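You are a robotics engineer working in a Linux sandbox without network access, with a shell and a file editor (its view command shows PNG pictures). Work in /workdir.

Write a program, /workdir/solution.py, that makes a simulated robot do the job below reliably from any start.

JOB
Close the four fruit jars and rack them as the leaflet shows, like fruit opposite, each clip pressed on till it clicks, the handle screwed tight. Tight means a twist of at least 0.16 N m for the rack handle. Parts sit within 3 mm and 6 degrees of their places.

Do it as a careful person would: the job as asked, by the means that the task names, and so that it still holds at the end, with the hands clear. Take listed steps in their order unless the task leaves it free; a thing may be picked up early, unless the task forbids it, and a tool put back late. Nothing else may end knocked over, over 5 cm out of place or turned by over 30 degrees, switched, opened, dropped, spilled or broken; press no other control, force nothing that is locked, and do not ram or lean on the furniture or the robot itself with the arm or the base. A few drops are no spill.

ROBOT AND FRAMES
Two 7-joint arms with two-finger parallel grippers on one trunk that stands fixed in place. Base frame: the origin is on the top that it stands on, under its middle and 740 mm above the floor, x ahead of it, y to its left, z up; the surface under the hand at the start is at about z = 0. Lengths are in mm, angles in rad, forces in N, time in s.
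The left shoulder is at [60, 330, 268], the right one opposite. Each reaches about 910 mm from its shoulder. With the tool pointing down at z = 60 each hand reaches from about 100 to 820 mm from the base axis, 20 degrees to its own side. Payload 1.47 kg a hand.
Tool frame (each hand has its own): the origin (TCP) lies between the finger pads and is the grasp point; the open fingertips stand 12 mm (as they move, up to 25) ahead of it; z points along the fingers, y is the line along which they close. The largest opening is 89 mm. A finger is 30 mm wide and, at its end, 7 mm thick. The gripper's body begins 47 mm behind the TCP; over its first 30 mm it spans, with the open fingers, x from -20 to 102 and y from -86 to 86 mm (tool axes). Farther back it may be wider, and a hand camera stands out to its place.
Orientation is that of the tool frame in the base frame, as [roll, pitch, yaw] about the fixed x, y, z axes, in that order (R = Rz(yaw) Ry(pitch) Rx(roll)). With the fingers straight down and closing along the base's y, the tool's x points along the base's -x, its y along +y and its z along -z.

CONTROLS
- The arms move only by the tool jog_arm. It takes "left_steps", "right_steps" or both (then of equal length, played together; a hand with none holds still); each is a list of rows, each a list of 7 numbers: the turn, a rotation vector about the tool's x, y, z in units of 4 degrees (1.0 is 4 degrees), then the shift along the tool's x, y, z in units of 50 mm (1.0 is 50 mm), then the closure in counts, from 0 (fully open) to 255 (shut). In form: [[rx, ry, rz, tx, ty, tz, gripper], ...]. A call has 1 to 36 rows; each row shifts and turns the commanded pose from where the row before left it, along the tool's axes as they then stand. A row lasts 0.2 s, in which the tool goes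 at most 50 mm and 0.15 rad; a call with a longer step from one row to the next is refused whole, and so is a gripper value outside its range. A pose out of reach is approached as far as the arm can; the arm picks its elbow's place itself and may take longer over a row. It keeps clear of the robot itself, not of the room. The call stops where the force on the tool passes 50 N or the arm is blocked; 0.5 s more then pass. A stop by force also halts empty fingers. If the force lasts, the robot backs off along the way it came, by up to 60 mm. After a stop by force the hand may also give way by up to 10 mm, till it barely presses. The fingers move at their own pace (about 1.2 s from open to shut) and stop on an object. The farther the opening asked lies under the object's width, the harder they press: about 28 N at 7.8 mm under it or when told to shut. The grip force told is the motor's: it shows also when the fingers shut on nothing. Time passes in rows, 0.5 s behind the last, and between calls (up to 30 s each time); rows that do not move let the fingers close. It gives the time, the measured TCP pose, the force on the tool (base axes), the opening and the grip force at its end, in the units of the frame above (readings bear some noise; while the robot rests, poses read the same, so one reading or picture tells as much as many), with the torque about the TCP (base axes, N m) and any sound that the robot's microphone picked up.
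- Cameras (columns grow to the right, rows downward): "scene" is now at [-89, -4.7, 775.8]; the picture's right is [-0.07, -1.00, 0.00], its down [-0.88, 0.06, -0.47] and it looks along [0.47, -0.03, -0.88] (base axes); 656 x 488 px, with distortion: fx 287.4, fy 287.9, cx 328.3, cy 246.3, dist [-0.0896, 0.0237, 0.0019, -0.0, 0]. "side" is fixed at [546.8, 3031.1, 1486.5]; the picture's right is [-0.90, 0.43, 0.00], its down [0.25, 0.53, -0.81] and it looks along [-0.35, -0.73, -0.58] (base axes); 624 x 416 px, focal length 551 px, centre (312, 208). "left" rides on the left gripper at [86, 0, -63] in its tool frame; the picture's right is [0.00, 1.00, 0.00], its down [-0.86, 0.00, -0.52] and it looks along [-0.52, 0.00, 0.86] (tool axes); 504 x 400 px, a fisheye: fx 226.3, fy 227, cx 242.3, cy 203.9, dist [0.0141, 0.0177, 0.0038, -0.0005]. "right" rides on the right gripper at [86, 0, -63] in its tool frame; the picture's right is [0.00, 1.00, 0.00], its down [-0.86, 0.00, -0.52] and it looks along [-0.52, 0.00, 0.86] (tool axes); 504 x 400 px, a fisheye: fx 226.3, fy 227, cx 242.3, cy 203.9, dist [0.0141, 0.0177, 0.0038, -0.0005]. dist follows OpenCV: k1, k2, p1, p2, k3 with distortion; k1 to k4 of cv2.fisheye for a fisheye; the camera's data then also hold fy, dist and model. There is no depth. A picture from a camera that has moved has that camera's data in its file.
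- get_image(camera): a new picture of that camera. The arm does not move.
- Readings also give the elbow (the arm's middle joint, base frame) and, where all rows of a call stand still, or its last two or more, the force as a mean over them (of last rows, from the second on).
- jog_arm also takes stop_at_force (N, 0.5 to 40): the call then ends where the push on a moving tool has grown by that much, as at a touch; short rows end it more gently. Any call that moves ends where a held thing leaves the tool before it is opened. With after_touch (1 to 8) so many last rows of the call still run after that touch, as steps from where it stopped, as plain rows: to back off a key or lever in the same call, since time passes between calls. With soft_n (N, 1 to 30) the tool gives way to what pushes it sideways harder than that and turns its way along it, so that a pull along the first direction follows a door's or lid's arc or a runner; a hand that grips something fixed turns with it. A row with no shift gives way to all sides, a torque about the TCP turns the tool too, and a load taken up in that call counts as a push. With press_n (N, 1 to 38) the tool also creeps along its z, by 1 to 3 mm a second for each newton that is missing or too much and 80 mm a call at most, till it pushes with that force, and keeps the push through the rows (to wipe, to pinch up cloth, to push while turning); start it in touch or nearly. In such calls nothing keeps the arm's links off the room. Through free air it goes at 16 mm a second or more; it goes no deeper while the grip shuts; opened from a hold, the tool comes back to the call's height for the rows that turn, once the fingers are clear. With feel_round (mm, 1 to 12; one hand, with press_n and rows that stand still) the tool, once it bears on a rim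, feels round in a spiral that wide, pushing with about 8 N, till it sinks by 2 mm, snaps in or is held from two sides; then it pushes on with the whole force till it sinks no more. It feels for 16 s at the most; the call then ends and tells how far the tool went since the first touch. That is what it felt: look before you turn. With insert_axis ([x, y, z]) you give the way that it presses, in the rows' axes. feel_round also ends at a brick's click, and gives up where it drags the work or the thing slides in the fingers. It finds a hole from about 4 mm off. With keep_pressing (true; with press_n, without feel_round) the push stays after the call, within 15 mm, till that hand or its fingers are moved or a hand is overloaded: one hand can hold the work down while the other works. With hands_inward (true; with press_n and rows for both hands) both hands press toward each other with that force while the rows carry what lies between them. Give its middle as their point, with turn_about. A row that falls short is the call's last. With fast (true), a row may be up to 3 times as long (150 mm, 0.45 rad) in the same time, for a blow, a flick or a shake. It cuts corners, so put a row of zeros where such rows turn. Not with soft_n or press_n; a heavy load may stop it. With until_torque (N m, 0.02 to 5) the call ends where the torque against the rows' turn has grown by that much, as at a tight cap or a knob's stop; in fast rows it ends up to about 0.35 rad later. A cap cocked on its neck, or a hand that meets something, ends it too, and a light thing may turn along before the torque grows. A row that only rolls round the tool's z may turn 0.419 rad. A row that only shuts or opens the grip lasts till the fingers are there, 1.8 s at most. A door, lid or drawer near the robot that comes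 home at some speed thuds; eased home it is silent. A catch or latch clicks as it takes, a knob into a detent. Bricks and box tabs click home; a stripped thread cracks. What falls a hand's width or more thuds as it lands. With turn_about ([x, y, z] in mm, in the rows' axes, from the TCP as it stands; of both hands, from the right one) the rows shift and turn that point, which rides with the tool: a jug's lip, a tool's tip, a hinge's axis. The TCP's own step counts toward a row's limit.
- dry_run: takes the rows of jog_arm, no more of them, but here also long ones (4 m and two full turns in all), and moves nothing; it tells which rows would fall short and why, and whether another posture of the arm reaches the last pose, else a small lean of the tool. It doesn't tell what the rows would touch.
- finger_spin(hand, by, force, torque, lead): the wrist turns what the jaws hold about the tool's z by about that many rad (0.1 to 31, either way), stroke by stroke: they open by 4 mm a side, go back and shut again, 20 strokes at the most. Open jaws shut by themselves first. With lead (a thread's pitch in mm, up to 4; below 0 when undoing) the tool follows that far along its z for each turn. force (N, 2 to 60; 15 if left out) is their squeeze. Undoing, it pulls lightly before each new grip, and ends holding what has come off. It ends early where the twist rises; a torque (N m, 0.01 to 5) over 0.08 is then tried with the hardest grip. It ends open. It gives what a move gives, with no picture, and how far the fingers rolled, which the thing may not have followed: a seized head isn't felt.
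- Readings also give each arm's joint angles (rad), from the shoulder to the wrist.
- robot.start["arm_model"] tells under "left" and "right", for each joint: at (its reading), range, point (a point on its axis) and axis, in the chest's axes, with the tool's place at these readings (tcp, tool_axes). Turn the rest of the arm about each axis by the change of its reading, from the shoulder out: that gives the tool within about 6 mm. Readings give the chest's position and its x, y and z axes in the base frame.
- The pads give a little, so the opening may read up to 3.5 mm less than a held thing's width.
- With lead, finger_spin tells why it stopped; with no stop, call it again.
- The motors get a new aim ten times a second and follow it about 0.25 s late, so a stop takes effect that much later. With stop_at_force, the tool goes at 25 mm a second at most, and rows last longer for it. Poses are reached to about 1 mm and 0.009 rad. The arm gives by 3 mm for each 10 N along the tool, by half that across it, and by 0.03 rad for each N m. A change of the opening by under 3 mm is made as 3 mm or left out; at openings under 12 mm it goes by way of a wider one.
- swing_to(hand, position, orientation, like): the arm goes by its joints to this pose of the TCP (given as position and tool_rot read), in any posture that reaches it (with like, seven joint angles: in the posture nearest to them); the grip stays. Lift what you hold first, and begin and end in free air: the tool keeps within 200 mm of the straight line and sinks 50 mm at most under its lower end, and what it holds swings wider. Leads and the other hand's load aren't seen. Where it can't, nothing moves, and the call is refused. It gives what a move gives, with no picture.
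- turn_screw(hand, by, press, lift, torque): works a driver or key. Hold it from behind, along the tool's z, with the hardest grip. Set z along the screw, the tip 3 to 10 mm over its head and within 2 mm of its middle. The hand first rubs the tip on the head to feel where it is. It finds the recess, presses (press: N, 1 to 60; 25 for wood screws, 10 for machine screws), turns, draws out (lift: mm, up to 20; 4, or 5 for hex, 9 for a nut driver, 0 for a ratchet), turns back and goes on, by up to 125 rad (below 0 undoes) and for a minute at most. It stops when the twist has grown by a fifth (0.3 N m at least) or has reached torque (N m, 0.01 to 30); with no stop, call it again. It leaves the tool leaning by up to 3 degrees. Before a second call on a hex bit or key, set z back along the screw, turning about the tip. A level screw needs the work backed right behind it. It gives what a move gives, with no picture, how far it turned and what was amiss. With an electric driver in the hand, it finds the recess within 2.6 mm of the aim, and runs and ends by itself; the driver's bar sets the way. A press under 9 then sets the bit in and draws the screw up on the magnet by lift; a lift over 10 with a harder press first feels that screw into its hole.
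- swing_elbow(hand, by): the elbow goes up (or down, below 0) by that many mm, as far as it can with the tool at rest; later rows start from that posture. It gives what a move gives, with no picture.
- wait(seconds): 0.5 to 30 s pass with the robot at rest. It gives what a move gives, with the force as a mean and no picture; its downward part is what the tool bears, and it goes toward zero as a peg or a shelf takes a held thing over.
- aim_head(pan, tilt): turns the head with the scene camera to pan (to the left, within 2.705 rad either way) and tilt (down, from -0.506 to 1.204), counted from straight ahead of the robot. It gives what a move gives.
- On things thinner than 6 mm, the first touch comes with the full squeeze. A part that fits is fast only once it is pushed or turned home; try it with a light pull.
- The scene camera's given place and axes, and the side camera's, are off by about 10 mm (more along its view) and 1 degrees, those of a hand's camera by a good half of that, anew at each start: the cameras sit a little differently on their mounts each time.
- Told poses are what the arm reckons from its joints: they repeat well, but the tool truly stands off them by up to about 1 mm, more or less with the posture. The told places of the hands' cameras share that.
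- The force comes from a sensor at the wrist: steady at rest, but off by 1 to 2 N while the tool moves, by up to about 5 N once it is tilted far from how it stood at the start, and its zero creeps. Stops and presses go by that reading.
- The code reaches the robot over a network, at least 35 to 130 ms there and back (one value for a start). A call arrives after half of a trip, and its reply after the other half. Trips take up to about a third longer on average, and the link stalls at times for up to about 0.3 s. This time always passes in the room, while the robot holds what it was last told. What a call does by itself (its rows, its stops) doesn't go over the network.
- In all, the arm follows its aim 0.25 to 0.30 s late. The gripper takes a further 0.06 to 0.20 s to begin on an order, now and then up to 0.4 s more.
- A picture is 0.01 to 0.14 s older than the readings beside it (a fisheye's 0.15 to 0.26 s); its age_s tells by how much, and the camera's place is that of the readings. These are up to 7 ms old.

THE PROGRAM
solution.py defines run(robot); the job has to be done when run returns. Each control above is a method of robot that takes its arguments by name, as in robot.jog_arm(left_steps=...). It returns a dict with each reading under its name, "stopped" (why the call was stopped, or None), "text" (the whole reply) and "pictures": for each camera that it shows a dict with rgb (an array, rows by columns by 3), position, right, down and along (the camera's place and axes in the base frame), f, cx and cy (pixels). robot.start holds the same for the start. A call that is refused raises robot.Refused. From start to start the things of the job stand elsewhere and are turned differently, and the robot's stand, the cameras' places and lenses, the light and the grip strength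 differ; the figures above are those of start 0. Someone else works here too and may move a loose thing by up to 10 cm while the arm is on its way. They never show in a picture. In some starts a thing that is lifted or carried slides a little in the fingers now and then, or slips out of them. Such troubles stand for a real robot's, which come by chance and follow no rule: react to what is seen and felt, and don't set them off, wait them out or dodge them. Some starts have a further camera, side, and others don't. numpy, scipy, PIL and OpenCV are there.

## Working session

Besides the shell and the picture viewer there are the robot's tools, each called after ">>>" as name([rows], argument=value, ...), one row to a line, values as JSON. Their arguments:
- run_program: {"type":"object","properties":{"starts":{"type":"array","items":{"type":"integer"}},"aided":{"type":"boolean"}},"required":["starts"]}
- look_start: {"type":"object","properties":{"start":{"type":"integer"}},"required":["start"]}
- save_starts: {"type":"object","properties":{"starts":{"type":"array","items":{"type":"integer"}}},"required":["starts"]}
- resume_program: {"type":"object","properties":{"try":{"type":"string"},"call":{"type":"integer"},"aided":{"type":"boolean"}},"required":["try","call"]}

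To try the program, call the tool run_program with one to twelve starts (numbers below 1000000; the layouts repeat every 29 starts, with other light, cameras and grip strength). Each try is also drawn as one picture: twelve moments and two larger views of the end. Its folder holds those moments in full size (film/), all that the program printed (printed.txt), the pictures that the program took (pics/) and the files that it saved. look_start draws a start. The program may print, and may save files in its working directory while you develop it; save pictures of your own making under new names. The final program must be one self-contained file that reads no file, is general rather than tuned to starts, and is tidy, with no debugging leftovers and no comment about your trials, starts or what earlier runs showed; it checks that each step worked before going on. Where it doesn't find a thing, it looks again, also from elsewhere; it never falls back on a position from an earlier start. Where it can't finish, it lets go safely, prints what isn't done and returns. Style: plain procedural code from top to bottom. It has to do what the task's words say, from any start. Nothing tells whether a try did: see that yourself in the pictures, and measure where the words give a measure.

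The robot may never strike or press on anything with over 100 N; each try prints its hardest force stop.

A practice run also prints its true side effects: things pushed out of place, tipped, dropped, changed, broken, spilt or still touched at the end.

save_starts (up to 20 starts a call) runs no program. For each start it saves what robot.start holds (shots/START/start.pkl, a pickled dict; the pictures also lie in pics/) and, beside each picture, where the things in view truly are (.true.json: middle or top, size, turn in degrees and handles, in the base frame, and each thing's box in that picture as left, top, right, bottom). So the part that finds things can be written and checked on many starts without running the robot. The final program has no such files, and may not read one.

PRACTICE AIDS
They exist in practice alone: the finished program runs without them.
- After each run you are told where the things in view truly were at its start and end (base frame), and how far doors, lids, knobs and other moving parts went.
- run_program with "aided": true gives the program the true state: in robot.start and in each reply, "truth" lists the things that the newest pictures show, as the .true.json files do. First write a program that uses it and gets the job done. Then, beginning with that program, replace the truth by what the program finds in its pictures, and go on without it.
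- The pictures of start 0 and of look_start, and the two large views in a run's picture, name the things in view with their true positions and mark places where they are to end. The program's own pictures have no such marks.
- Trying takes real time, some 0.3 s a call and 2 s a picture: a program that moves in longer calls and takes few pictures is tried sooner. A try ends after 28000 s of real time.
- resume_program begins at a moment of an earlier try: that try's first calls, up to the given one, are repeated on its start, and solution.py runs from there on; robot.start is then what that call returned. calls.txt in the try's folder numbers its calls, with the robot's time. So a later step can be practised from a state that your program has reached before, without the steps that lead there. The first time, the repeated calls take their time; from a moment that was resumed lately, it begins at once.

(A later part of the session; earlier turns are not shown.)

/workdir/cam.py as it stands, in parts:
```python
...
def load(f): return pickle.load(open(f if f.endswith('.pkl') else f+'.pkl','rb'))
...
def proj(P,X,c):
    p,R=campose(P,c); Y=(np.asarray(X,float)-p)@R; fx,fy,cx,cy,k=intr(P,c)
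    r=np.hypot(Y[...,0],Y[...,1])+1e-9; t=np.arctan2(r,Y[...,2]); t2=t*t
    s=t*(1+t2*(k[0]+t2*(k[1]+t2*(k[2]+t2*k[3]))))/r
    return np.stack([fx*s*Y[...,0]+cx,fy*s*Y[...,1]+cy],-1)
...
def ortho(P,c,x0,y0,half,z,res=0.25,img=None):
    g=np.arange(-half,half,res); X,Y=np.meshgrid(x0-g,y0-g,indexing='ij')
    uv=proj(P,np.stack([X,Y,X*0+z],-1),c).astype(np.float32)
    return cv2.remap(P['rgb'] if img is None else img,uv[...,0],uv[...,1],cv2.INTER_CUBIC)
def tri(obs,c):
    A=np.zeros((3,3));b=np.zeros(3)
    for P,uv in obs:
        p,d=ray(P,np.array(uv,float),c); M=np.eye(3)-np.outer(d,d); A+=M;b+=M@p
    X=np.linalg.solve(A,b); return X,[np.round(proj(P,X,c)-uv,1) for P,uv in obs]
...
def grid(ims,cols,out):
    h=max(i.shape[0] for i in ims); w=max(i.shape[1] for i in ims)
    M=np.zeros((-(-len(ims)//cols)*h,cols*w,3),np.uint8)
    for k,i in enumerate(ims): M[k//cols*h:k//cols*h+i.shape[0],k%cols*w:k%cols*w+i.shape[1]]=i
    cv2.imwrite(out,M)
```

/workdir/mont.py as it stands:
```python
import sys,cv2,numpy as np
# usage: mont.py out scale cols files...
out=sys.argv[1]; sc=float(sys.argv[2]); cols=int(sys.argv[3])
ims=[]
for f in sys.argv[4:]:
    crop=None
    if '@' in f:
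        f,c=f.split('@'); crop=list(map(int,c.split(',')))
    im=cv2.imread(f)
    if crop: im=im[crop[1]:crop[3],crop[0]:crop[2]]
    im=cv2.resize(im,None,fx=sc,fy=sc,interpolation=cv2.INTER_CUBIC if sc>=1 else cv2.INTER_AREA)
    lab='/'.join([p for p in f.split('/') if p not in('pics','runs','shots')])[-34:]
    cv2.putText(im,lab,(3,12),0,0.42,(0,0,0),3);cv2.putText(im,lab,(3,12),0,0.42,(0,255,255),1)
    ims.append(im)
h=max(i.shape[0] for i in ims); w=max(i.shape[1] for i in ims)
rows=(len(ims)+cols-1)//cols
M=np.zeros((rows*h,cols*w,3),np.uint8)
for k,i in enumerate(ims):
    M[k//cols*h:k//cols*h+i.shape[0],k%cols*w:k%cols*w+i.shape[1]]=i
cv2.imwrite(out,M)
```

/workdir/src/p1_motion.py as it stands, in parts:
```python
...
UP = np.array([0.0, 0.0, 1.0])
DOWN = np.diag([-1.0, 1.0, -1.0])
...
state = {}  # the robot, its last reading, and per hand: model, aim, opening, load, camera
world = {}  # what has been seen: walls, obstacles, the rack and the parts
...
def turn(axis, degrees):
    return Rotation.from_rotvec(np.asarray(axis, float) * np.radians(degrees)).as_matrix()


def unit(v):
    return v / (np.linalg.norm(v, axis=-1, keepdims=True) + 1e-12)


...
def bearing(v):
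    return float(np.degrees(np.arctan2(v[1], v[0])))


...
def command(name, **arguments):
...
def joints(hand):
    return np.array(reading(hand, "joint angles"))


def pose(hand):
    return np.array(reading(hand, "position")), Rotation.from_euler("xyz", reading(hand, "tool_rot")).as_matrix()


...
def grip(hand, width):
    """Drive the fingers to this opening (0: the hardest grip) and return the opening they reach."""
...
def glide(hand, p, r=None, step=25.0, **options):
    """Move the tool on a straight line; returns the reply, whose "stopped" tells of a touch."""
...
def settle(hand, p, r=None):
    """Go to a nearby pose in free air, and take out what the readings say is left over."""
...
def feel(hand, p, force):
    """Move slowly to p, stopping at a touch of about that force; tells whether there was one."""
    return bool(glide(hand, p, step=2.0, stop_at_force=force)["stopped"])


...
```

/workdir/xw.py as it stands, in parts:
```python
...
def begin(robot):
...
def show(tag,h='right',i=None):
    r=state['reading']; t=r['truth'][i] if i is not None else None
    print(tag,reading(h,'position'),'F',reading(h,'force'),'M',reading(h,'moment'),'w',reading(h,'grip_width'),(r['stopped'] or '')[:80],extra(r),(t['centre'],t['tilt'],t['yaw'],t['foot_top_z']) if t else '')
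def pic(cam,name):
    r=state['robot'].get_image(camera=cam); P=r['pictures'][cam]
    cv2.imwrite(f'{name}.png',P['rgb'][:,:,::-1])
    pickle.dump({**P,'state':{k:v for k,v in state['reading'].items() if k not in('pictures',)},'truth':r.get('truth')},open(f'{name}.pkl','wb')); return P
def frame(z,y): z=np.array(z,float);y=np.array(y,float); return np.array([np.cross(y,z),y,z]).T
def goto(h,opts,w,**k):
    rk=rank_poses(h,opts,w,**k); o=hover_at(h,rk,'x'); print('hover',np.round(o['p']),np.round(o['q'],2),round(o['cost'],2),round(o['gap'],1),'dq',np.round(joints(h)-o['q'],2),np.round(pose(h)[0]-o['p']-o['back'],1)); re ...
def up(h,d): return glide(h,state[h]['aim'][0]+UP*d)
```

>>> resume_program(try="runs/015_start0", call=176, aided=true)

```text
start 0: the program ran to its end; ended at 239 s after 10 calls; force stops 0; side effects: none; picture: runs/017_start0/film.png
truly, at the start (base frame, mm): preserving rack middle [414.0, -76.0, 15.0], turned -93.0 degrees; cherry jar middle [229.0, -4.0, 35.0], turned 7.0 degrees; rubber ring middle [319.0, -286.0, 18.0], turned -89.0 degrees; glass lid middle [245.0, 129.0, 7.0], turned 82.0 degrees; yellow plum jar middle [141.0, -62.0, 35.0], turned -44.0 degrees; rubber ring middle [321.0, -376.0, 18.0], turned -89.0 degrees; glass lid middle [281.0, 316.0, 7.0], turned -94.0 degrees; cherry jar middle [424.0, 327.0, 35.0], turned -137.0 degrees; rubber ring middle [409.0, -284.0, 18.0], turned -89.0 degrees; glass lid middle [368.0, 116.0, 7.0], turned 90.0 degrees; yellow plum jar middle [147.0, 145.0, 35.0], turned 39.0 degrees; rubber ring middle [411.0, -374.0, 18.0], turned -89.0 degrees; glass lid middle [390.0, 220.0, 7.0], turned -173.0 degrees; spring clip middle [598.0, -358.0, 8.0], turned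 96.0 degrees; spring clip middle [504.0, -257.0, 8.0], turned -68.0 degrees; spring clip middle [426.0, -494.0, 8.0], turned -141.0 degrees
truly, at the end (base frame, mm): preserving rack middle [414.0, -76.0, 15.0], turned -93.0 degrees; cherry jar middle [374.0, -30.0, 43.0], turned 8.0 degrees; rubber ring middle [374.0, -31.0, 70.0], turned -89.0 degrees; glass lid middle [245.0, 129.0, 7.0], turned 82.0 degrees; yellow plum jar middle [141.0, -62.0, 35.0], turned -44.0 degrees; rubber ring middle [147.0, 145.0, 62.0], turned -95.0 degrees; glass lid middle [281.0, 316.0, 7.0], turned -94.0 degrees; cherry jar middle [424.0, 327.0, 35.0], turned -137.0 degrees; rubber ring middle [142.0, -62.0, 62.0], turned -89.0 degrees; glass lid middle [374.0, -31.0, 78.0], turned 91.0 degrees; yellow plum jar middle [147.0, 145.0, 35.0], turned 39.0 degrees; rubber ring middle [410.0, -367.0, 18.0], turned -91.0 degrees; glass lid middle [390.0, 220.0, 7.0], turned -173.0 degrees; spring clip middle [598.0, -358.0, 8.0], turned 96.0 degrees; spring clip middle [374.0, -30.0, 79.0], turned 178.0 degrees; spring clip middle [426.0, -494.0, 8.0], turned -141.0 degrees
0 can't get to x: out of reach
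hover [ 484. -445.  110.] [ 0.73  0.14 -1.    2.32  0.17  0.75 -2.49] 3.07 32.7 dq [-0.08 -0.01  0.08 -0.   -0.03  0.    0.02] [-0.1  0.3  0.4]
hover [ 490. -443.  110.] [ 0.73  0.17 -1.    2.3   0.21  0.76 -1.98] 1.88 38.0 dq [-0.06 -0.01  0.06 -0.   -0.02  0.    0.02] [-0.3  0.3 -0.1]
hover [ 499. -446.  110.] [ 0.73  0.22 -1.    2.26  0.26  0.78 -1.24] 2.11 20.1 dq [ 0. -0.  0. -0.  0.  0. -0.] [-0.1  0.8  0.1]
hover [ 490. -458.   84.] [ 0.7   0.29 -1.    2.29  0.38  0.72 -2.14] 2.21 22.6 dq [-0.06 -0.03  0.07  0.   -0.04 -0.    0.03] [0.  0.5 0.3]
```

```bash
cd /workdir && python mont.py v/a.png 1.3 3 runs/017_start0/h?.png
```

```text
(no output)
```

View /workdir/v/a.png

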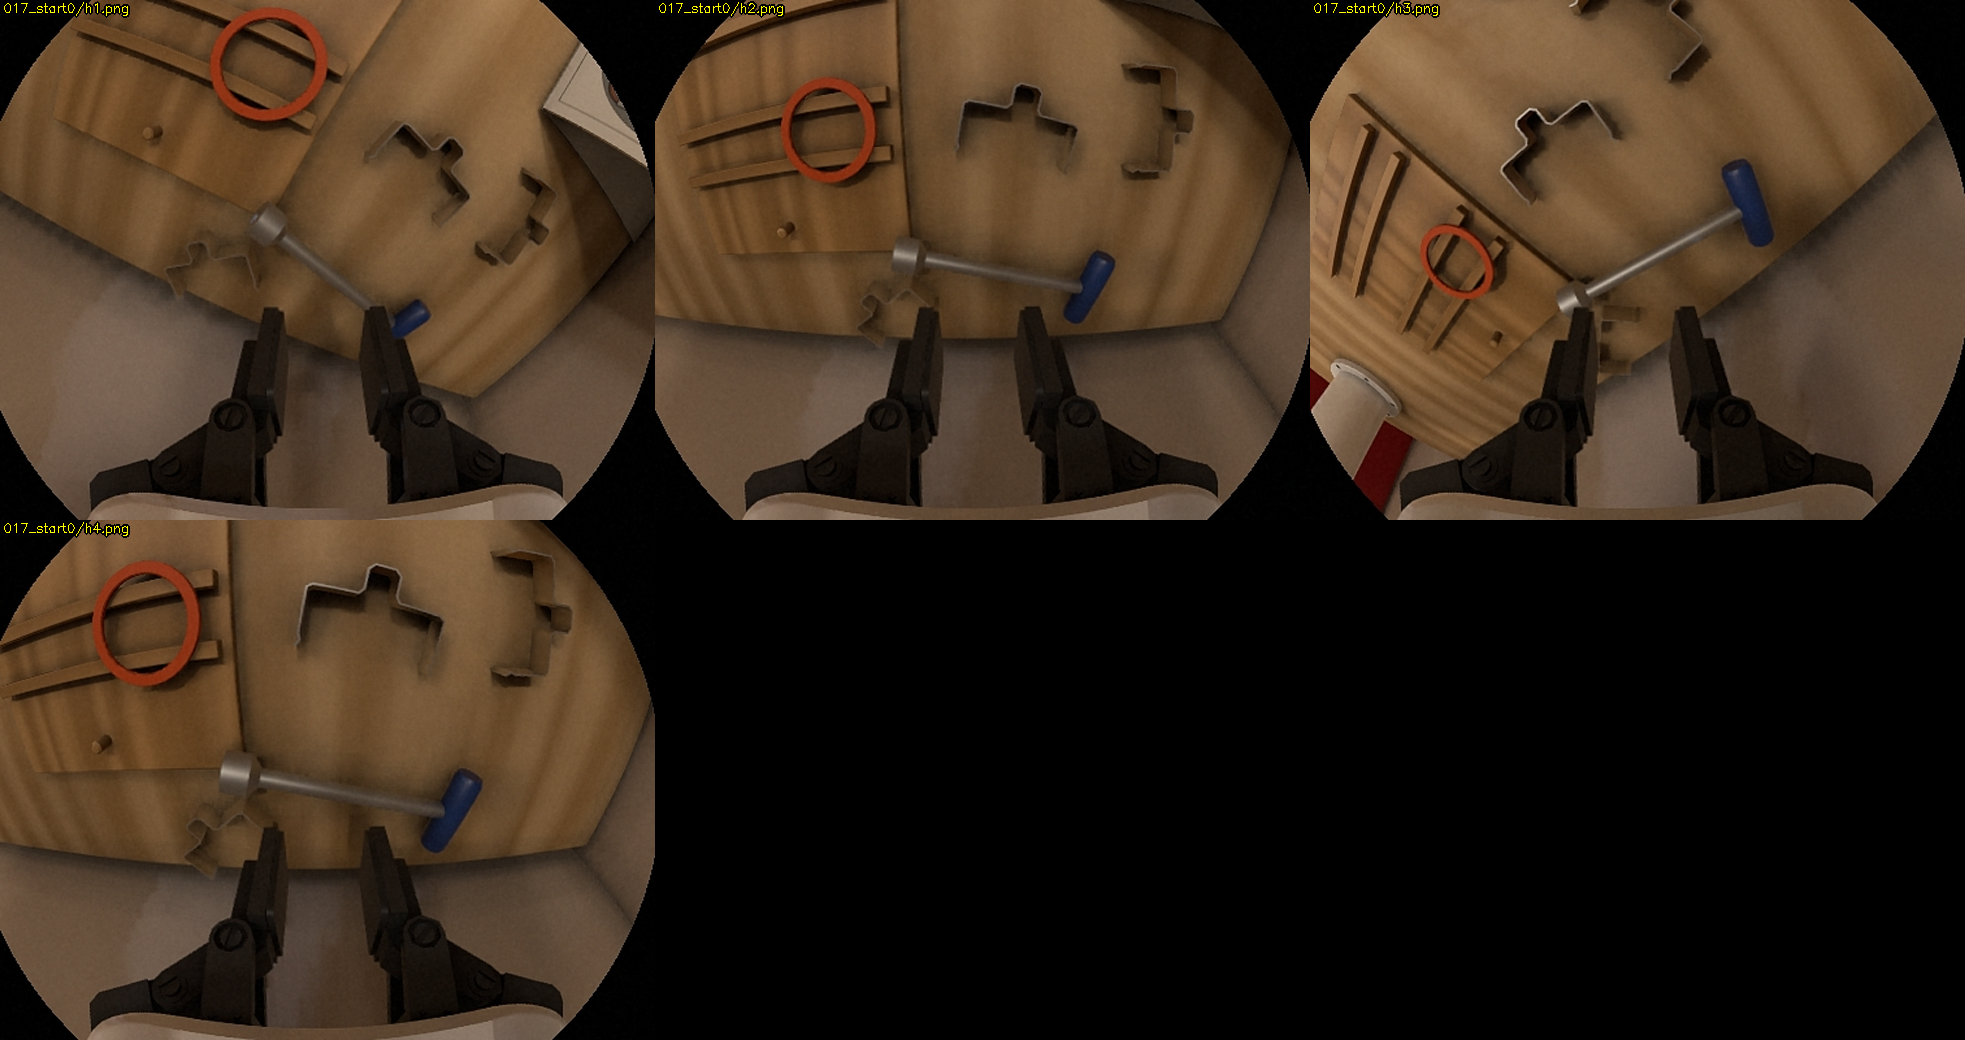

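```bash
cd /workdir && cat > m4.py <<'E'
from cam import *
c=np.load('c0.npy'); ims=[]
for k in(1,2,3,4):
    P=load(f'runs/017_start0/h{k}'); im=ortho(P,c,500,-460,90,9,res=0.2)[:,:,::-1]
    im=np.clip(im*1.8,0,255).astype(np.uint8).copy()
    for g in range(0,900,50):
        for gg in range(0,900,50): cv2.circle(im,(g,gg),1,(0,255,255),-1)
    ims.append(im)
grid(ims,2,'v/a.png')
E
python m4.py
```

```text
(no output)
```

View /workdir/v/a.png

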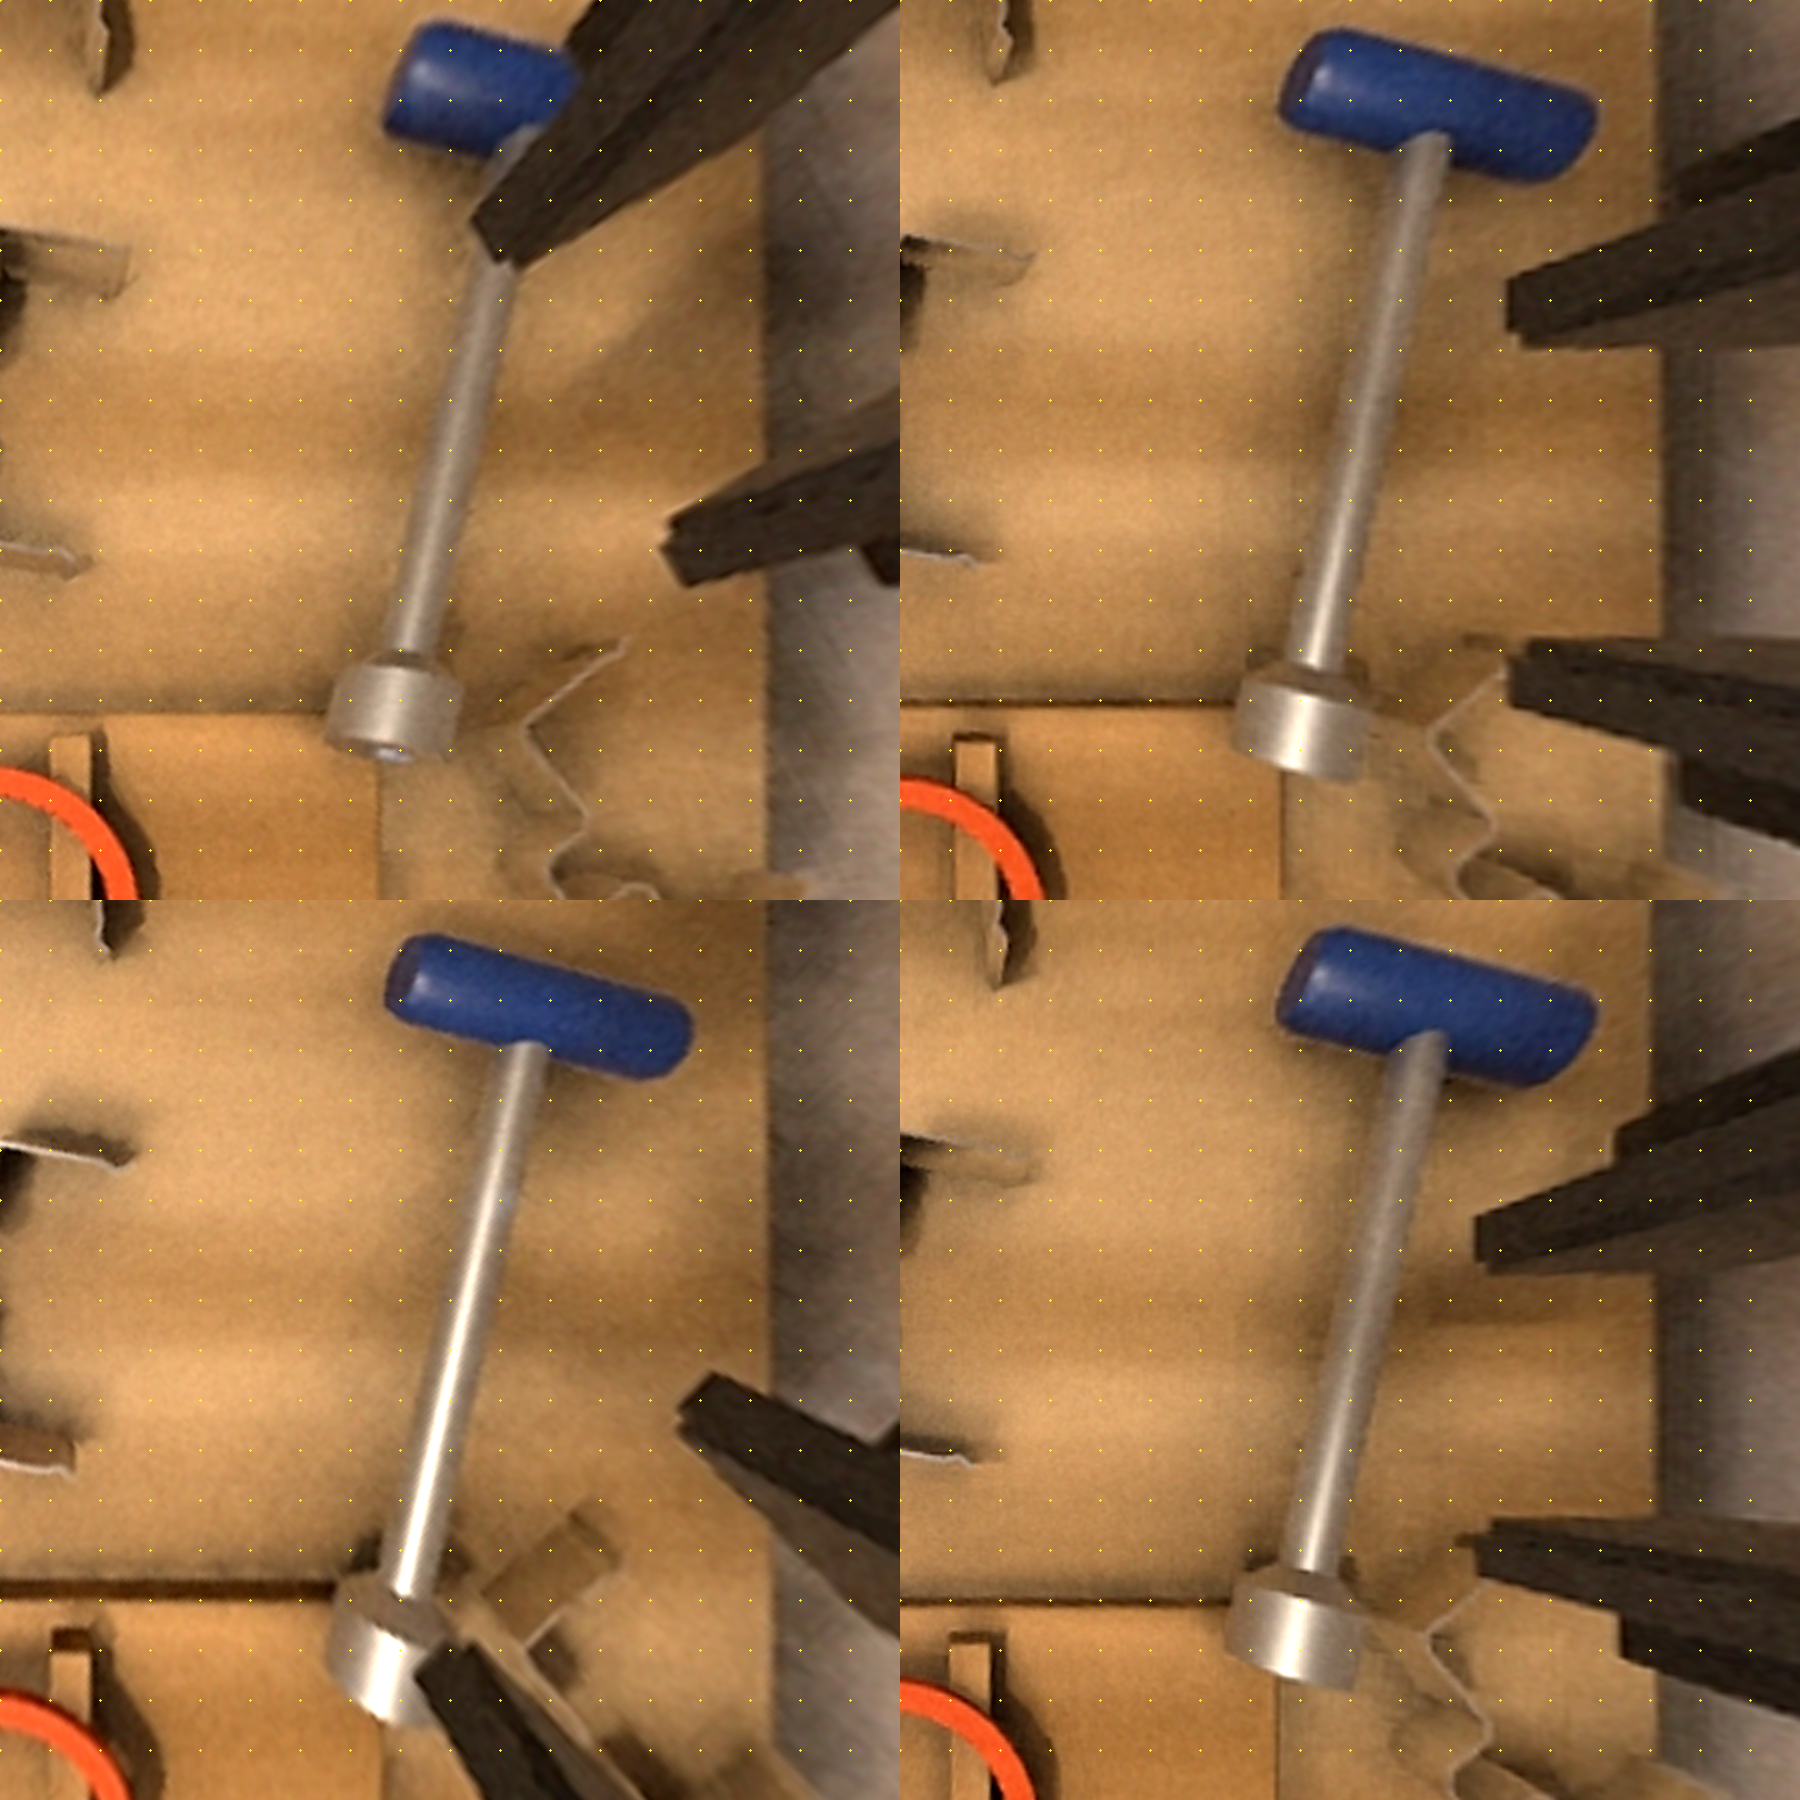

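```bash
cd /workdir && cat > m5.py <<'E'
from cam import *
c=np.load('c0.npy')
Ps={k:load(f'runs/017_start0/h{k}') for k in(1,2,3,4)}
def t(d): return tri([(Ps[k],proj(Ps[k],np.array([590-v*.2,-370-u*.2,9.]),c)) for k,(u,v) in d.items()],c)
print('socket',t({1:(395,702),2:(403,728),3:(395,762),4:(396,733)}))
print('bar',t({2:(537,106),3:(539,106),4:(536,107)}))
print('peg',tri([(Ps[1],(150/1.3,131/1.3)),(Ps[2],((783-655)/1.3,231/1.3)),(Ps[4],(99/1.3,(745-520)/1.3))],c))
E
python m5.py
```

```text
socket (array([ 448.17719938, -442.31602901,   23.1698178 ]), [array([-0.5, -0.2]), array([ 0.1, -0.1]), array([-0.8, -0.7]), array([0.7, 1.5])])
bar (array([ 568.90955807, -477.73938932,    8.62094228]), [array([-0.1,  0.1]), array([-0.1, -0.3]), array([0. , 0.2])])
peg (array([ 363.17982585, -426.5194113 ,   14.39598917]), [array([-0.2,  0.9]), array([ 0. , -1.1]), array([-0.3,  0.4])])
```

```bash
cd /workdir && cat > x8.py <<'E'
def run(robot):
    begin(robot); h='right'
    world['posts'][4][3]=101
    bar=np.array([568.9,-477.7,9]); soc=np.array([448.2,-442.3,22.5]); a=unit(bar-soc); foot=bar-a*134.6
    y0=unit(np.cross(UP,a)); n0=np.cross(a,y0); opts=[]
    for roll in(-30,-20,-10,0,10,20,30):
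      for pitch in(0,15,30):
        for flip in(1,-1):
            y=turn(a,roll)@y0; z=turn(y,pitch)@turn(a,roll)@-n0
            R=frame(z,y*flip); p=bar-a*45-z*18
            tips=[p+R@[x,s*14,24.6] for x in(-15,15) for s in(-1,1)]
            p=p-z*max(0,1.5-min(t[2] for t in tips))/-z[2]
            opts.append(dict(p=p,r=R,back=-z*60,cost=abs(roll)/30+(30-pitch)/30,tag=(roll,pitch,flip)))
    grip(h,22); o=goto(h,opts,22); print(o['tag'],o['r'][:,2]@a); pic(h,'g0'); settle(h,o['p']-o['r'][:,2]*8); print(feel(h,o['p'],3)); show('at'); grip(h,0); show('grip'); p,R=pose(h); up(h,90); show('lift'); pic(h,'g1')
    T0=Rotation.align_vectors([UP],[a])[0].as_matrix()
    opts=[dict(p=np.array(s)+turn(UP,k)@T0@(p-foot),r=turn(UP,k)@T0@R,back=UP*50,cost=0,s=np.array(s),bar=turn(UP,k)@T0@y0) for k in range(0,360,20) for s in([300,120,0],[440,100,0],[280,-170,0],[250,30,0])]
    o=goto(h,opts,40); glide(h,o['p']+UP*8); feel(h,o['p']-UP*8,2); show('down'); print(o['p'],o['s'],o['bar']); pic(h,'g2'); grip(h,16); grip(h,40); pic(h,'g3'); glide(h,state[h]['aim'][0]-o['r'][:,2]*60); pic(h,'g4'); up(h,60)
    world['posts'].append([*o['s'][:2],30,144]); c=o['s']+UP*134.6; b=bearing(o['bar'])
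    o=goto(h,[dict(p=c+UP*60,r=turn(UP,b+k)@DOWN,back=UP*0,cost=0) for k in(0,180)],40); pic(h,'g5')
    settle(h,c+UP*30); pic(h,'g6')
E
cat src/p1_motion.py xw.py x8.py > solution.py
```

```text
(no output)
```

>>> resume_program(try="runs/015_start0", call=176)

```text
start 0: the program ran to its end; ended at 266 s after 32 calls; force stops 0; side effects: none; picture: runs/018_start0/film.png
truly, at the start (base frame, mm): preserving rack middle [414.0, -76.0, 15.0], turned -93.0 degrees; cherry jar middle [229.0, -4.0, 35.0], turned 7.0 degrees; rubber ring middle [319.0, -286.0, 18.0], turned -89.0 degrees; glass lid middle [245.0, 129.0, 7.0], turned 82.0 degrees; yellow plum jar middle [141.0, -62.0, 35.0], turned -44.0 degrees; rubber ring middle [321.0, -376.0, 18.0], turned -89.0 degrees; glass lid middle [281.0, 316.0, 7.0], turned -94.0 degrees; cherry jar middle [424.0, 327.0, 35.0], turned -137.0 degrees; rubber ring middle [409.0, -284.0, 18.0], turned -89.0 degrees; glass lid middle [368.0, 116.0, 7.0], turned 90.0 degrees; yellow plum jar middle [147.0, 145.0, 35.0], turned 39.0 degrees; rubber ring middle [411.0, -374.0, 18.0], turned -89.0 degrees; glass lid middle [390.0, 220.0, 7.0], turned -173.0 degrees; spring clip middle [598.0, -358.0, 8.0], turned 96.0 degrees; spring clip middle [504.0, -257.0, 8.0], turned -68.0 degrees; spring clip middle [426.0, -494.0, 8.0], turned -141.0 degrees
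truly, at the end (base frame, mm): preserving rack middle [414.0, -76.0, 15.0], turned -93.0 degrees; cherry jar middle [374.0, -30.0, 43.0], turned 8.0 degrees; rubber ring middle [374.0, -31.0, 70.0], turned -89.0 degrees; glass lid middle [245.0, 129.0, 7.0], turned 82.0 degrees; yellow plum jar middle [141.0, -62.0, 35.0], turned -44.0 degrees; rubber ring middle [147.0, 145.0, 62.0], turned -95.0 degrees; glass lid middle [281.0, 316.0, 7.0], turned -94.0 degrees; cherry jar middle [424.0, 327.0, 35.0], turned -137.0 degrees; rubber ring middle [142.0, -62.0, 62.0], turned -89.0 degrees; glass lid middle [374.0, -31.0, 78.0], turned 91.0 degrees; yellow plum jar middle [147.0, 145.0, 35.0], turned 39.0 degrees; rubber ring middle [410.0, -367.0, 18.0], turned -91.0 degrees; glass lid middle [390.0, 220.0, 7.0], turned -173.0 degrees; spring clip middle [598.0, -358.0, 8.0], turned 96.0 degrees; spring clip middle [374.0, -30.0, 79.0], turned 178.0 degrees; spring clip middle [426.0, -494.0, 8.0], turned -141.0 degrees
hover [ 535. -460.   33.] [ 0.27  0.71 -0.5   1.55  0.02  1.36  0.12] 3.18 11.0 dq [-0.01 -0.    0.01 -0.   -0.01  0.    0.01] [-0.   0.3 -0.6]
(-20, 15, -1) -0.2588190451020021
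False
at [535.9, -460.9, 33.3] F [-0.7, 0.3, 0.3] M [-0.04, -0.1, 0.05] w 21.9  [] 
grip [536.0, -460.7, 33.3] F [-0.6, 0.3, 0.4] M [-0.05, -0.08, 0.06] w 10.0  [] 
lift [535.5, -460.2, 123.4] F [-0.7, 0.5, -1.3] M [-0.08, -0.06, 0.06] w 10.0  [] 
hover [ 275. -149.   96.] [ 1.7   0.43 -0.5   2.18 -0.48  1.72  2.69] 1.73 28.2 dq [-0.03 -0.01  0.03  0.   -0.01  0.01  0.01] [-0.2  0.1  0.3]
down [274.7, -149.3, 95.2] F [0.5, -1.0, -0.9] M [-0.11, -0.02, -0.02] w 10.0 stopped in row 7 (right hand): the force on the tool changed by as much as was a [] 
[ 274.63177376 -149.20856142   95.85986282] [ 280 -170    0] [ 8.32397768e-01  5.54178632e-01 -4.43270086e-17]
hover [ 280. -170.  195.] [ 0.07 -0.78  0.5   2.71  0.37  1.17 -0.3 ] 1.46 27.0 dq [ 0.    0.   -0.   -0.   -0.    0.01  0.  ] [-0.1 -0.3  0.4]
```

```bash
cd /workdir && python mont.py v/a.png 1 4 runs/018_start0/g?.png
```

```text
(no output)
```

View /workdir/v/a.png

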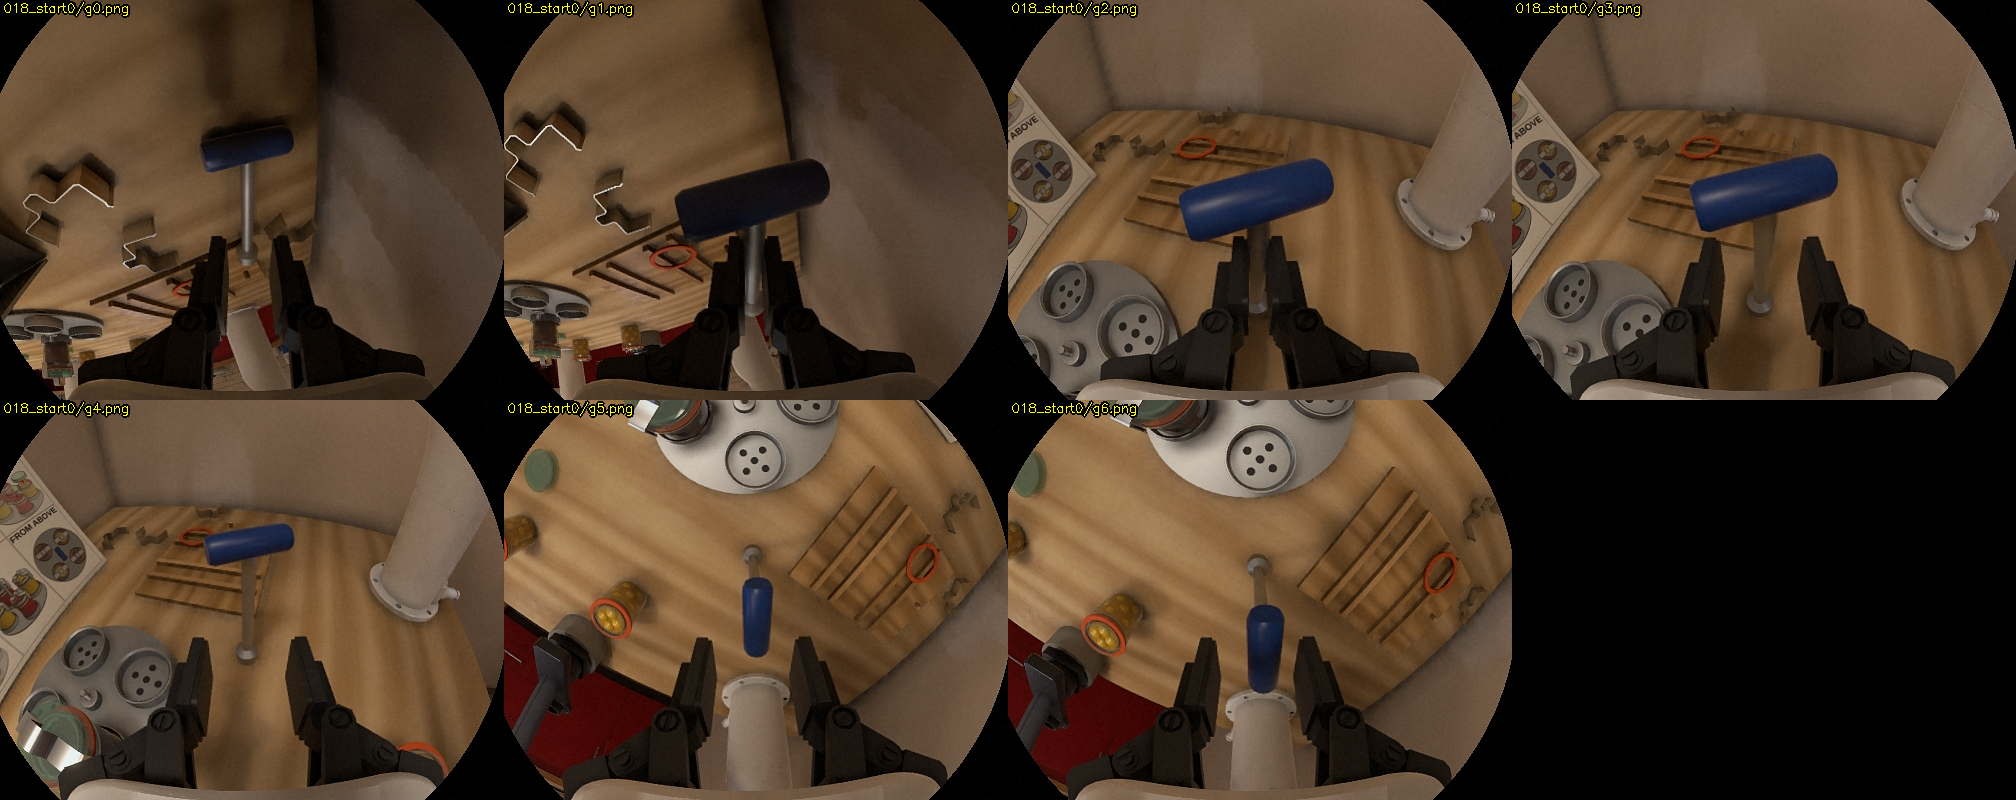

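```bash
cd /workdir && cat > x9.py <<'E'
def run(robot):
    begin(robot); h='right'
    world['posts'][4][3]=101
    p,R=pose(h); settle(h,p-UP*26); grip(h,0); show('grip'); pic(h,'k0'); up(h,130); pic(h,'k1')
    stud=np.array([413.2,-76.8,0])
    o=goto(h,[dict(p=stud+UP*(138.6+29+8),r=turn(UP,k)@DOWN,back=UP*90,cost=0) for k in(-90,)],18); settle(h,o['p']); pic(h,'k2')
    feel(h,stud+UP*150,3); show('touch'); pic(h,'k3')
    r=command('jog_arm',right_steps=[[0,0,0,0,0,0,255]]*3,press_n=6,feel_round=4); show('feel'); print(r['text'].split('\n')[-3:],r.get('heard'))
    for k in range(8):
        r=command('jog_arm',right_steps=[[0,0,3,0,0,0,255]]*2,press_n=5,until_torque=0.2); show('turn'); print(joints(h)[6],r.get('heard'))
        if r['stopped']: break
    pic(h,'k4')
E
cat src/p1_motion.py xw.py x9.py > solution.py
```

```text
(no output)
```

>>> resume_program(try="runs/018_start0", call=208)

```text
start 0: the program ran to its end; ended at 306 s after 23 calls; force stops 0; side effects: canning handle is still touched; picture: runs/019_start0/film.png
truly, at the start (base frame, mm): preserving rack middle [414.0, -76.0, 15.0], turned -93.0 degrees; cherry jar middle [229.0, -4.0, 35.0], turned 7.0 degrees; rubber ring middle [319.0, -286.0, 18.0], turned -89.0 degrees; glass lid middle [245.0, 129.0, 7.0], turned 82.0 degrees; yellow plum jar middle [141.0, -62.0, 35.0], turned -44.0 degrees; rubber ring middle [321.0, -376.0, 18.0], turned -89.0 degrees; glass lid middle [281.0, 316.0, 7.0], turned -94.0 degrees; cherry jar middle [424.0, 327.0, 35.0], turned -137.0 degrees; rubber ring middle [409.0, -284.0, 18.0], turned -89.0 degrees; glass lid middle [368.0, 116.0, 7.0], turned 90.0 degrees; yellow plum jar middle [147.0, 145.0, 35.0], turned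 39.0 degrees; rubber ring middle [411.0, -374.0, 18.0], turned -89.0 degrees; glass lid middle [390.0, 220.0, 7.0], turned -173.0 degrees; spring clip middle [598.0, -358.0, 8.0], turned 96.0 degrees; spring clip middle [504.0, -257.0, 8.0], turned -68.0 degrees; spring clip middle [426.0, -494.0, 8.0], turned -141.0 degrees
truly, at the end (base frame, mm): preserving rack middle [414.0, -76.0, 15.0], turned -93.0 degrees; cherry jar middle [374.0, -30.0, 43.0], turned 8.0 degrees; rubber ring middle [374.0, -31.0, 70.0], turned -89.0 degrees; glass lid middle [245.0, 129.0, 7.0], turned 82.0 degrees; yellow plum jar middle [141.0, -62.0, 35.0], turned -44.0 degrees; rubber ring middle [147.0, 145.0, 62.0], turned -95.0 degrees; glass lid middle [281.0, 316.0, 7.0], turned -94.0 degrees; cherry jar middle [424.0, 327.0, 35.0], turned -137.0 degrees; rubber ring middle [142.0, -62.0, 62.0], turned -89.0 degrees; glass lid middle [374.0, -31.0, 78.0], turned 91.0 degrees; yellow plum jar middle [147.0, 145.0, 35.0], turned 39.0 degrees; rubber ring middle [410.0, -367.0, 18.0], turned -91.0 degrees; glass lid middle [390.0, 220.0, 7.0], turned -173.0 degrees; spring clip middle [598.0, -358.0, 8.0], turned 96.0 degrees; spring clip middle [374.0, -30.0, 79.0], turned 178.0 degrees; spring clip middle [426.0, -494.0, 8.0], turned -141.0 degrees
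grip [279.8, -169.1, 139.5] F [-0.3, 0.2, 0.3] M [-0.02, -0.03, 0.0] w 18.4  [] 
hover [413. -77. 176.] [ 0.62 -0.14  0.    2.08 -0.    1.2  -0.95] 0.56 51.6 dq [-0.03 -0.    0.02  0.    0.01 -0.   -0.  ] [-0.8 -0.4  0.3]
touch [413.5, -76.8, 168.1] F [-0.2, 0.7, 0.6] M [-0.1, -0.02, 0.0] w 18.4 stopped in row 6 (right hand): the force on the tool changed by as much as was a [] 
feel [412.8, -75.7, 167.2] F [-1.3, -0.9, 5.7] M [-0.18, 0.13, 0.0] w 18.4  [] 
['chest position: [0.1, -0.0, 268.1]', 'chest axes: [[1.0, 0.0, 0.0001], [0.0, 1.0, 0.0], [-0.0001, 0.0, 1.0]]', 'head pan, tilt: [-0.066, 1.084]'] None
turn [412.9, -75.8, 167.2] F [-1.3, -0.9, 4.1] M [-0.25, -0.01, 0.01] w 18.4  [] 
-0.531 None
turn [412.4, -75.2, 167.2] F [-2.1, -0.1, 4.3] M [-0.12, 0.16, 0.01] w 18.4  [] 
-0.115 None
turn [413.2, -74.9, 167.0] F [-1.0, 0.4, 4.5] M [-0.03, 0.16, 0.0] w 18.4  [] 
0.302 None
turn [413.2, -74.5, 167.0] F [-1.6, 1.2, 4.0] M [0.11, 0.04, 0.0] w 18.4  [] 
0.719 None
turn [413.5, -74.9, 167.0] F [-1.0, 1.6, 3.6] M [0.09, -0.02, 0.01] w 18.4  [] 
1.136 None
turn [413.1, -74.0, 166.9] F [-0.5, 1.0, 4.4] M [0.06, -0.09, 0.0] w 18.4  [] 
1.56 None
turn [413.2, -74.6, 166.8] F [-0.3, 1.3, 3.0] M [0.11, -0.1, 0.0] w 18.4  [] 
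1.983 None
turn [414.0, -74.9, 166.8] F [0.4, 1.1, 4.5] M [0.06, -0.24, 0.01] w 18.4  [] 
2.393 None
```

```bash
cd /workdir && python mont.py v/a.png 1.2 3 runs/019_start0/k?.png; head -5 runs/019_start0/printed.txt
```

```text
grip [279.8, -169.1, 139.5] F [-0.3, 0.2, 0.3] M [-0.02, -0.03, 0.0] w 18.4  [] 
hover [413. -77. 176.] [ 0.62 -0.14  0.    2.08 -0.    1.2  -0.95] 0.56 51.6 dq [-0.03 -0.    0.02  0.    0.01 -0.   -0.  ] [-0.8 -0.4  0.3]
touch [413.5, -76.8, 168.1] F [-0.2, 0.7, 0.6] M [-0.1, -0.02, 0.0] w 18.4 stopped in row 6 (right hand): the force on the tool changed by as much as was a [] 
feel [412.8, -75.7, 167.2] F [-1.3, -0.9, 5.7] M [-0.18, 0.13, 0.0] w 18.4  [] 
['chest position: [0.1, -0.0, 268.1]', 'chest axes: [[1.0, 0.0, 0.0001], [0.0, 1.0, 0.0], [-0.0001, 0.0, 1.0]]', 'head pan, tilt: [-0.066, 1.084]'] None
```

View /workdir/v/a.png

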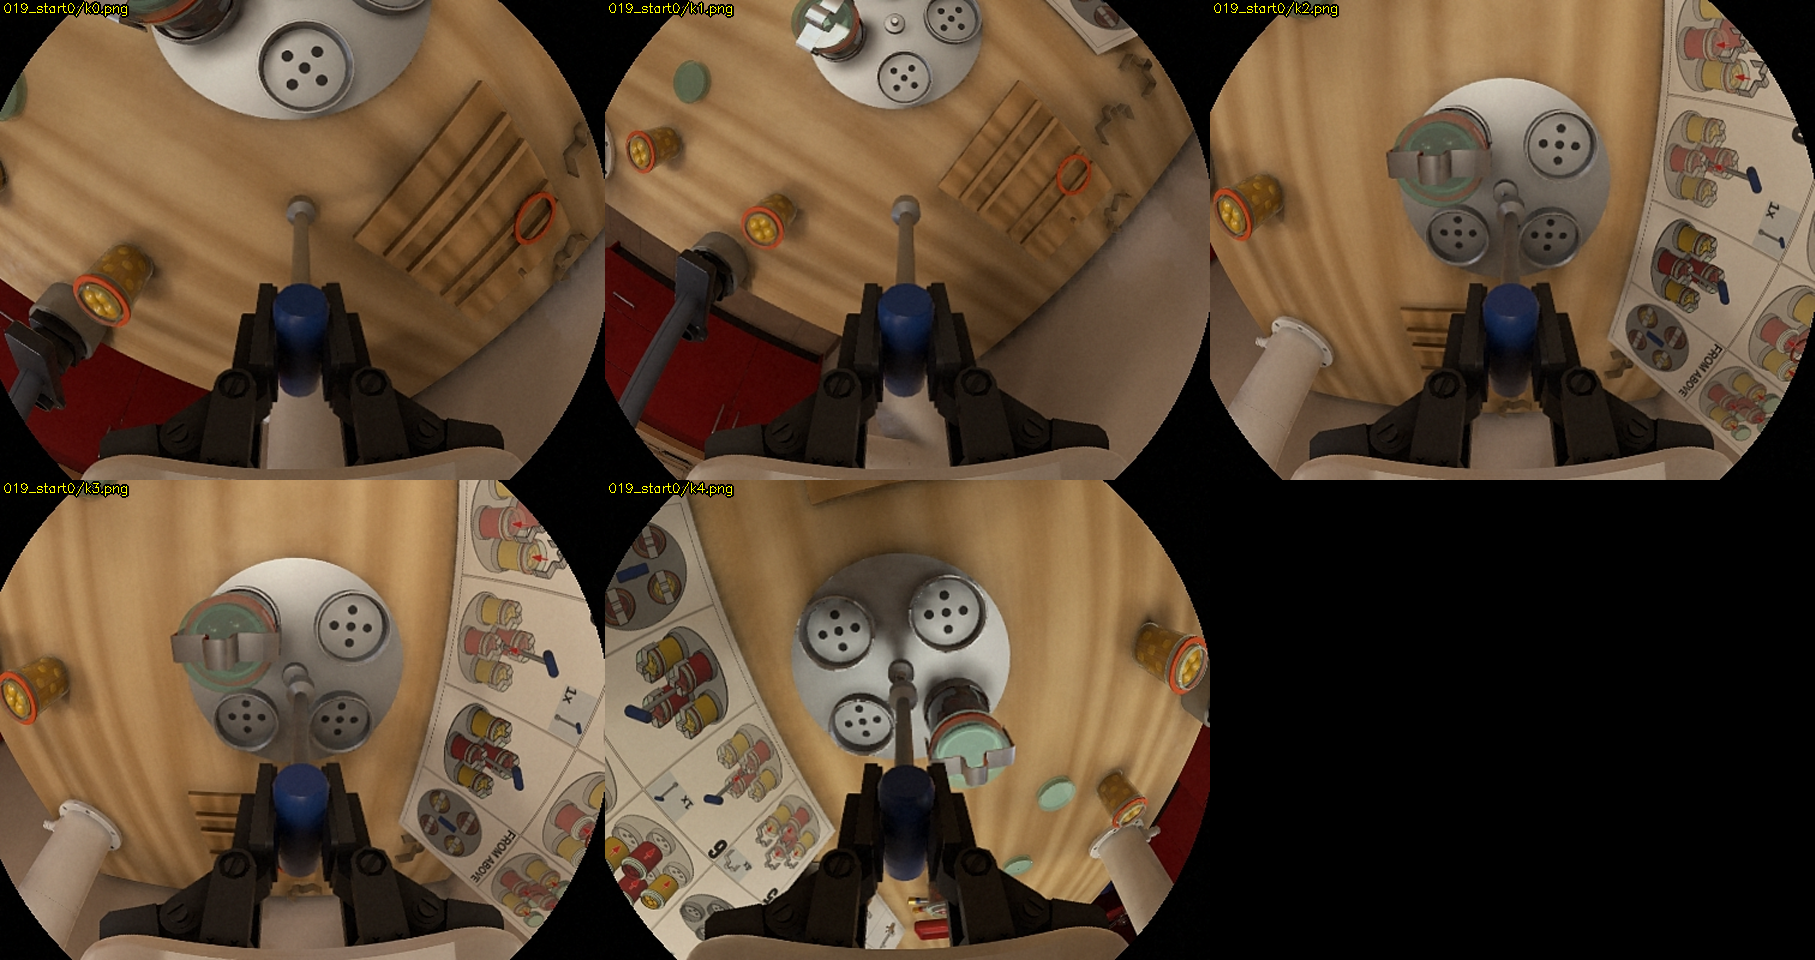

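```bash
cd /workdir && cat > x10.py <<'E'
def run(robot):
    begin(robot); h='right'
    for k in range(4):
        r=command('finger_spin',hand=h,by=25,force=20,torque=0.22,lead=1.25); show('spin'); print(r['time'],joints(h),r.get('heard'),{k:v for k,v in r.items() if not k.startswith(('left','right','chest','head')) and k not in('truth','text','pictures')},r['text'].split('\n')[:2]); pic(h,f'k{k}')
        if r['stopped']: break
E
cat src/p1_motion.py xw.py x10.py > solution.py
```

```text
(no output)
```

>>> resume_program(try="runs/019_start0", call=231)

```text
start 0: the program ran to its end; ended at 323 s after 2 calls; force stops 0; side effects: none; picture: runs/020_start0/film.png
truly, at the start (base frame, mm): preserving rack middle [414.0, -76.0, 15.0], turned -93.0 degrees; cherry jar middle [229.0, -4.0, 35.0], turned 7.0 degrees; rubber ring middle [319.0, -286.0, 18.0], turned -89.0 degrees; glass lid middle [245.0, 129.0, 7.0], turned 82.0 degrees; yellow plum jar middle [141.0, -62.0, 35.0], turned -44.0 degrees; rubber ring middle [321.0, -376.0, 18.0], turned -89.0 degrees; glass lid middle [281.0, 316.0, 7.0], turned -94.0 degrees; cherry jar middle [424.0, 327.0, 35.0], turned -137.0 degrees; rubber ring middle [409.0, -284.0, 18.0], turned -89.0 degrees; glass lid middle [368.0, 116.0, 7.0], turned 90.0 degrees; yellow plum jar middle [147.0, 145.0, 35.0], turned 39.0 degrees; rubber ring middle [411.0, -374.0, 18.0], turned -89.0 degrees; glass lid middle [390.0, 220.0, 7.0], turned -173.0 degrees; spring clip middle [598.0, -358.0, 8.0], turned 96.0 degrees; spring clip middle [504.0, -257.0, 8.0], turned -68.0 degrees; spring clip middle [426.0, -494.0, 8.0], turned -141.0 degrees
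truly, at the end (base frame, mm): preserving rack middle [414.0, -76.0, 15.0], turned -93.0 degrees; cherry jar middle [374.0, -30.0, 43.0], turned 8.0 degrees; rubber ring middle [374.0, -31.0, 70.0], turned -89.0 degrees; glass lid middle [245.0, 129.0, 7.0], turned 82.0 degrees; yellow plum jar middle [141.0, -62.0, 35.0], turned -44.0 degrees; rubber ring middle [147.0, 145.0, 62.0], turned -95.0 degrees; glass lid middle [281.0, 316.0, 7.0], turned -94.0 degrees; cherry jar middle [424.0, 327.0, 35.0], turned -137.0 degrees; rubber ring middle [142.0, -62.0, 62.0], turned -89.0 degrees; glass lid middle [374.0, -31.0, 78.0], turned 91.0 degrees; yellow plum jar middle [147.0, 145.0, 35.0], turned 39.0 degrees; rubber ring middle [410.0, -367.0, 18.0], turned -91.0 degrees; glass lid middle [390.0, 220.0, 7.0], turned -173.0 degrees; spring clip middle [598.0, -358.0, 8.0], turned 96.0 degrees; spring clip middle [374.0, -30.0, 79.0], turned 178.0 degrees; spring clip middle [426.0, -494.0, 8.0], turned -141.0 degrees
spin [413.7, -75.1, 164.1] F [-0.7, 0.5, 0.1] M [-0.07, -0.1, 0.0] w 0.0 the grip shut on nothing [] 
322.4 [ 5.06e-01 -2.40e-02  1.19e-01  2.26e+00  2.00e-03  9.18e-01 -7.38e-01] None {'stopped': 'the grip shut on nothing', 'time': 322.4, 'fingers rolled': 0.0, 'strokes': 0} ['time: 322.4', 'left_position: [330.1, 519.7, 420.4]']
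```

```bash
cd /workdir && python mont.py v/a.png 1 4 runs/020_start0/k?.png; cat runs/020_start0/printed.txt
```

```text
spin [413.7, -75.1, 164.1] F [-0.7, 0.5, 0.1] M [-0.07, -0.1, 0.0] w 0.0 the grip shut on nothing [] 
322.4 [ 5.06e-01 -2.40e-02  1.19e-01  2.26e+00  2.00e-03  9.18e-01 -7.38e-01] None {'stopped': 'the grip shut on nothing', 'time': 322.4, 'fingers rolled': 0.0, 'strokes': 0} ['time: 322.4', 'left_position: [330.1, 519.7, 420.4]']
```

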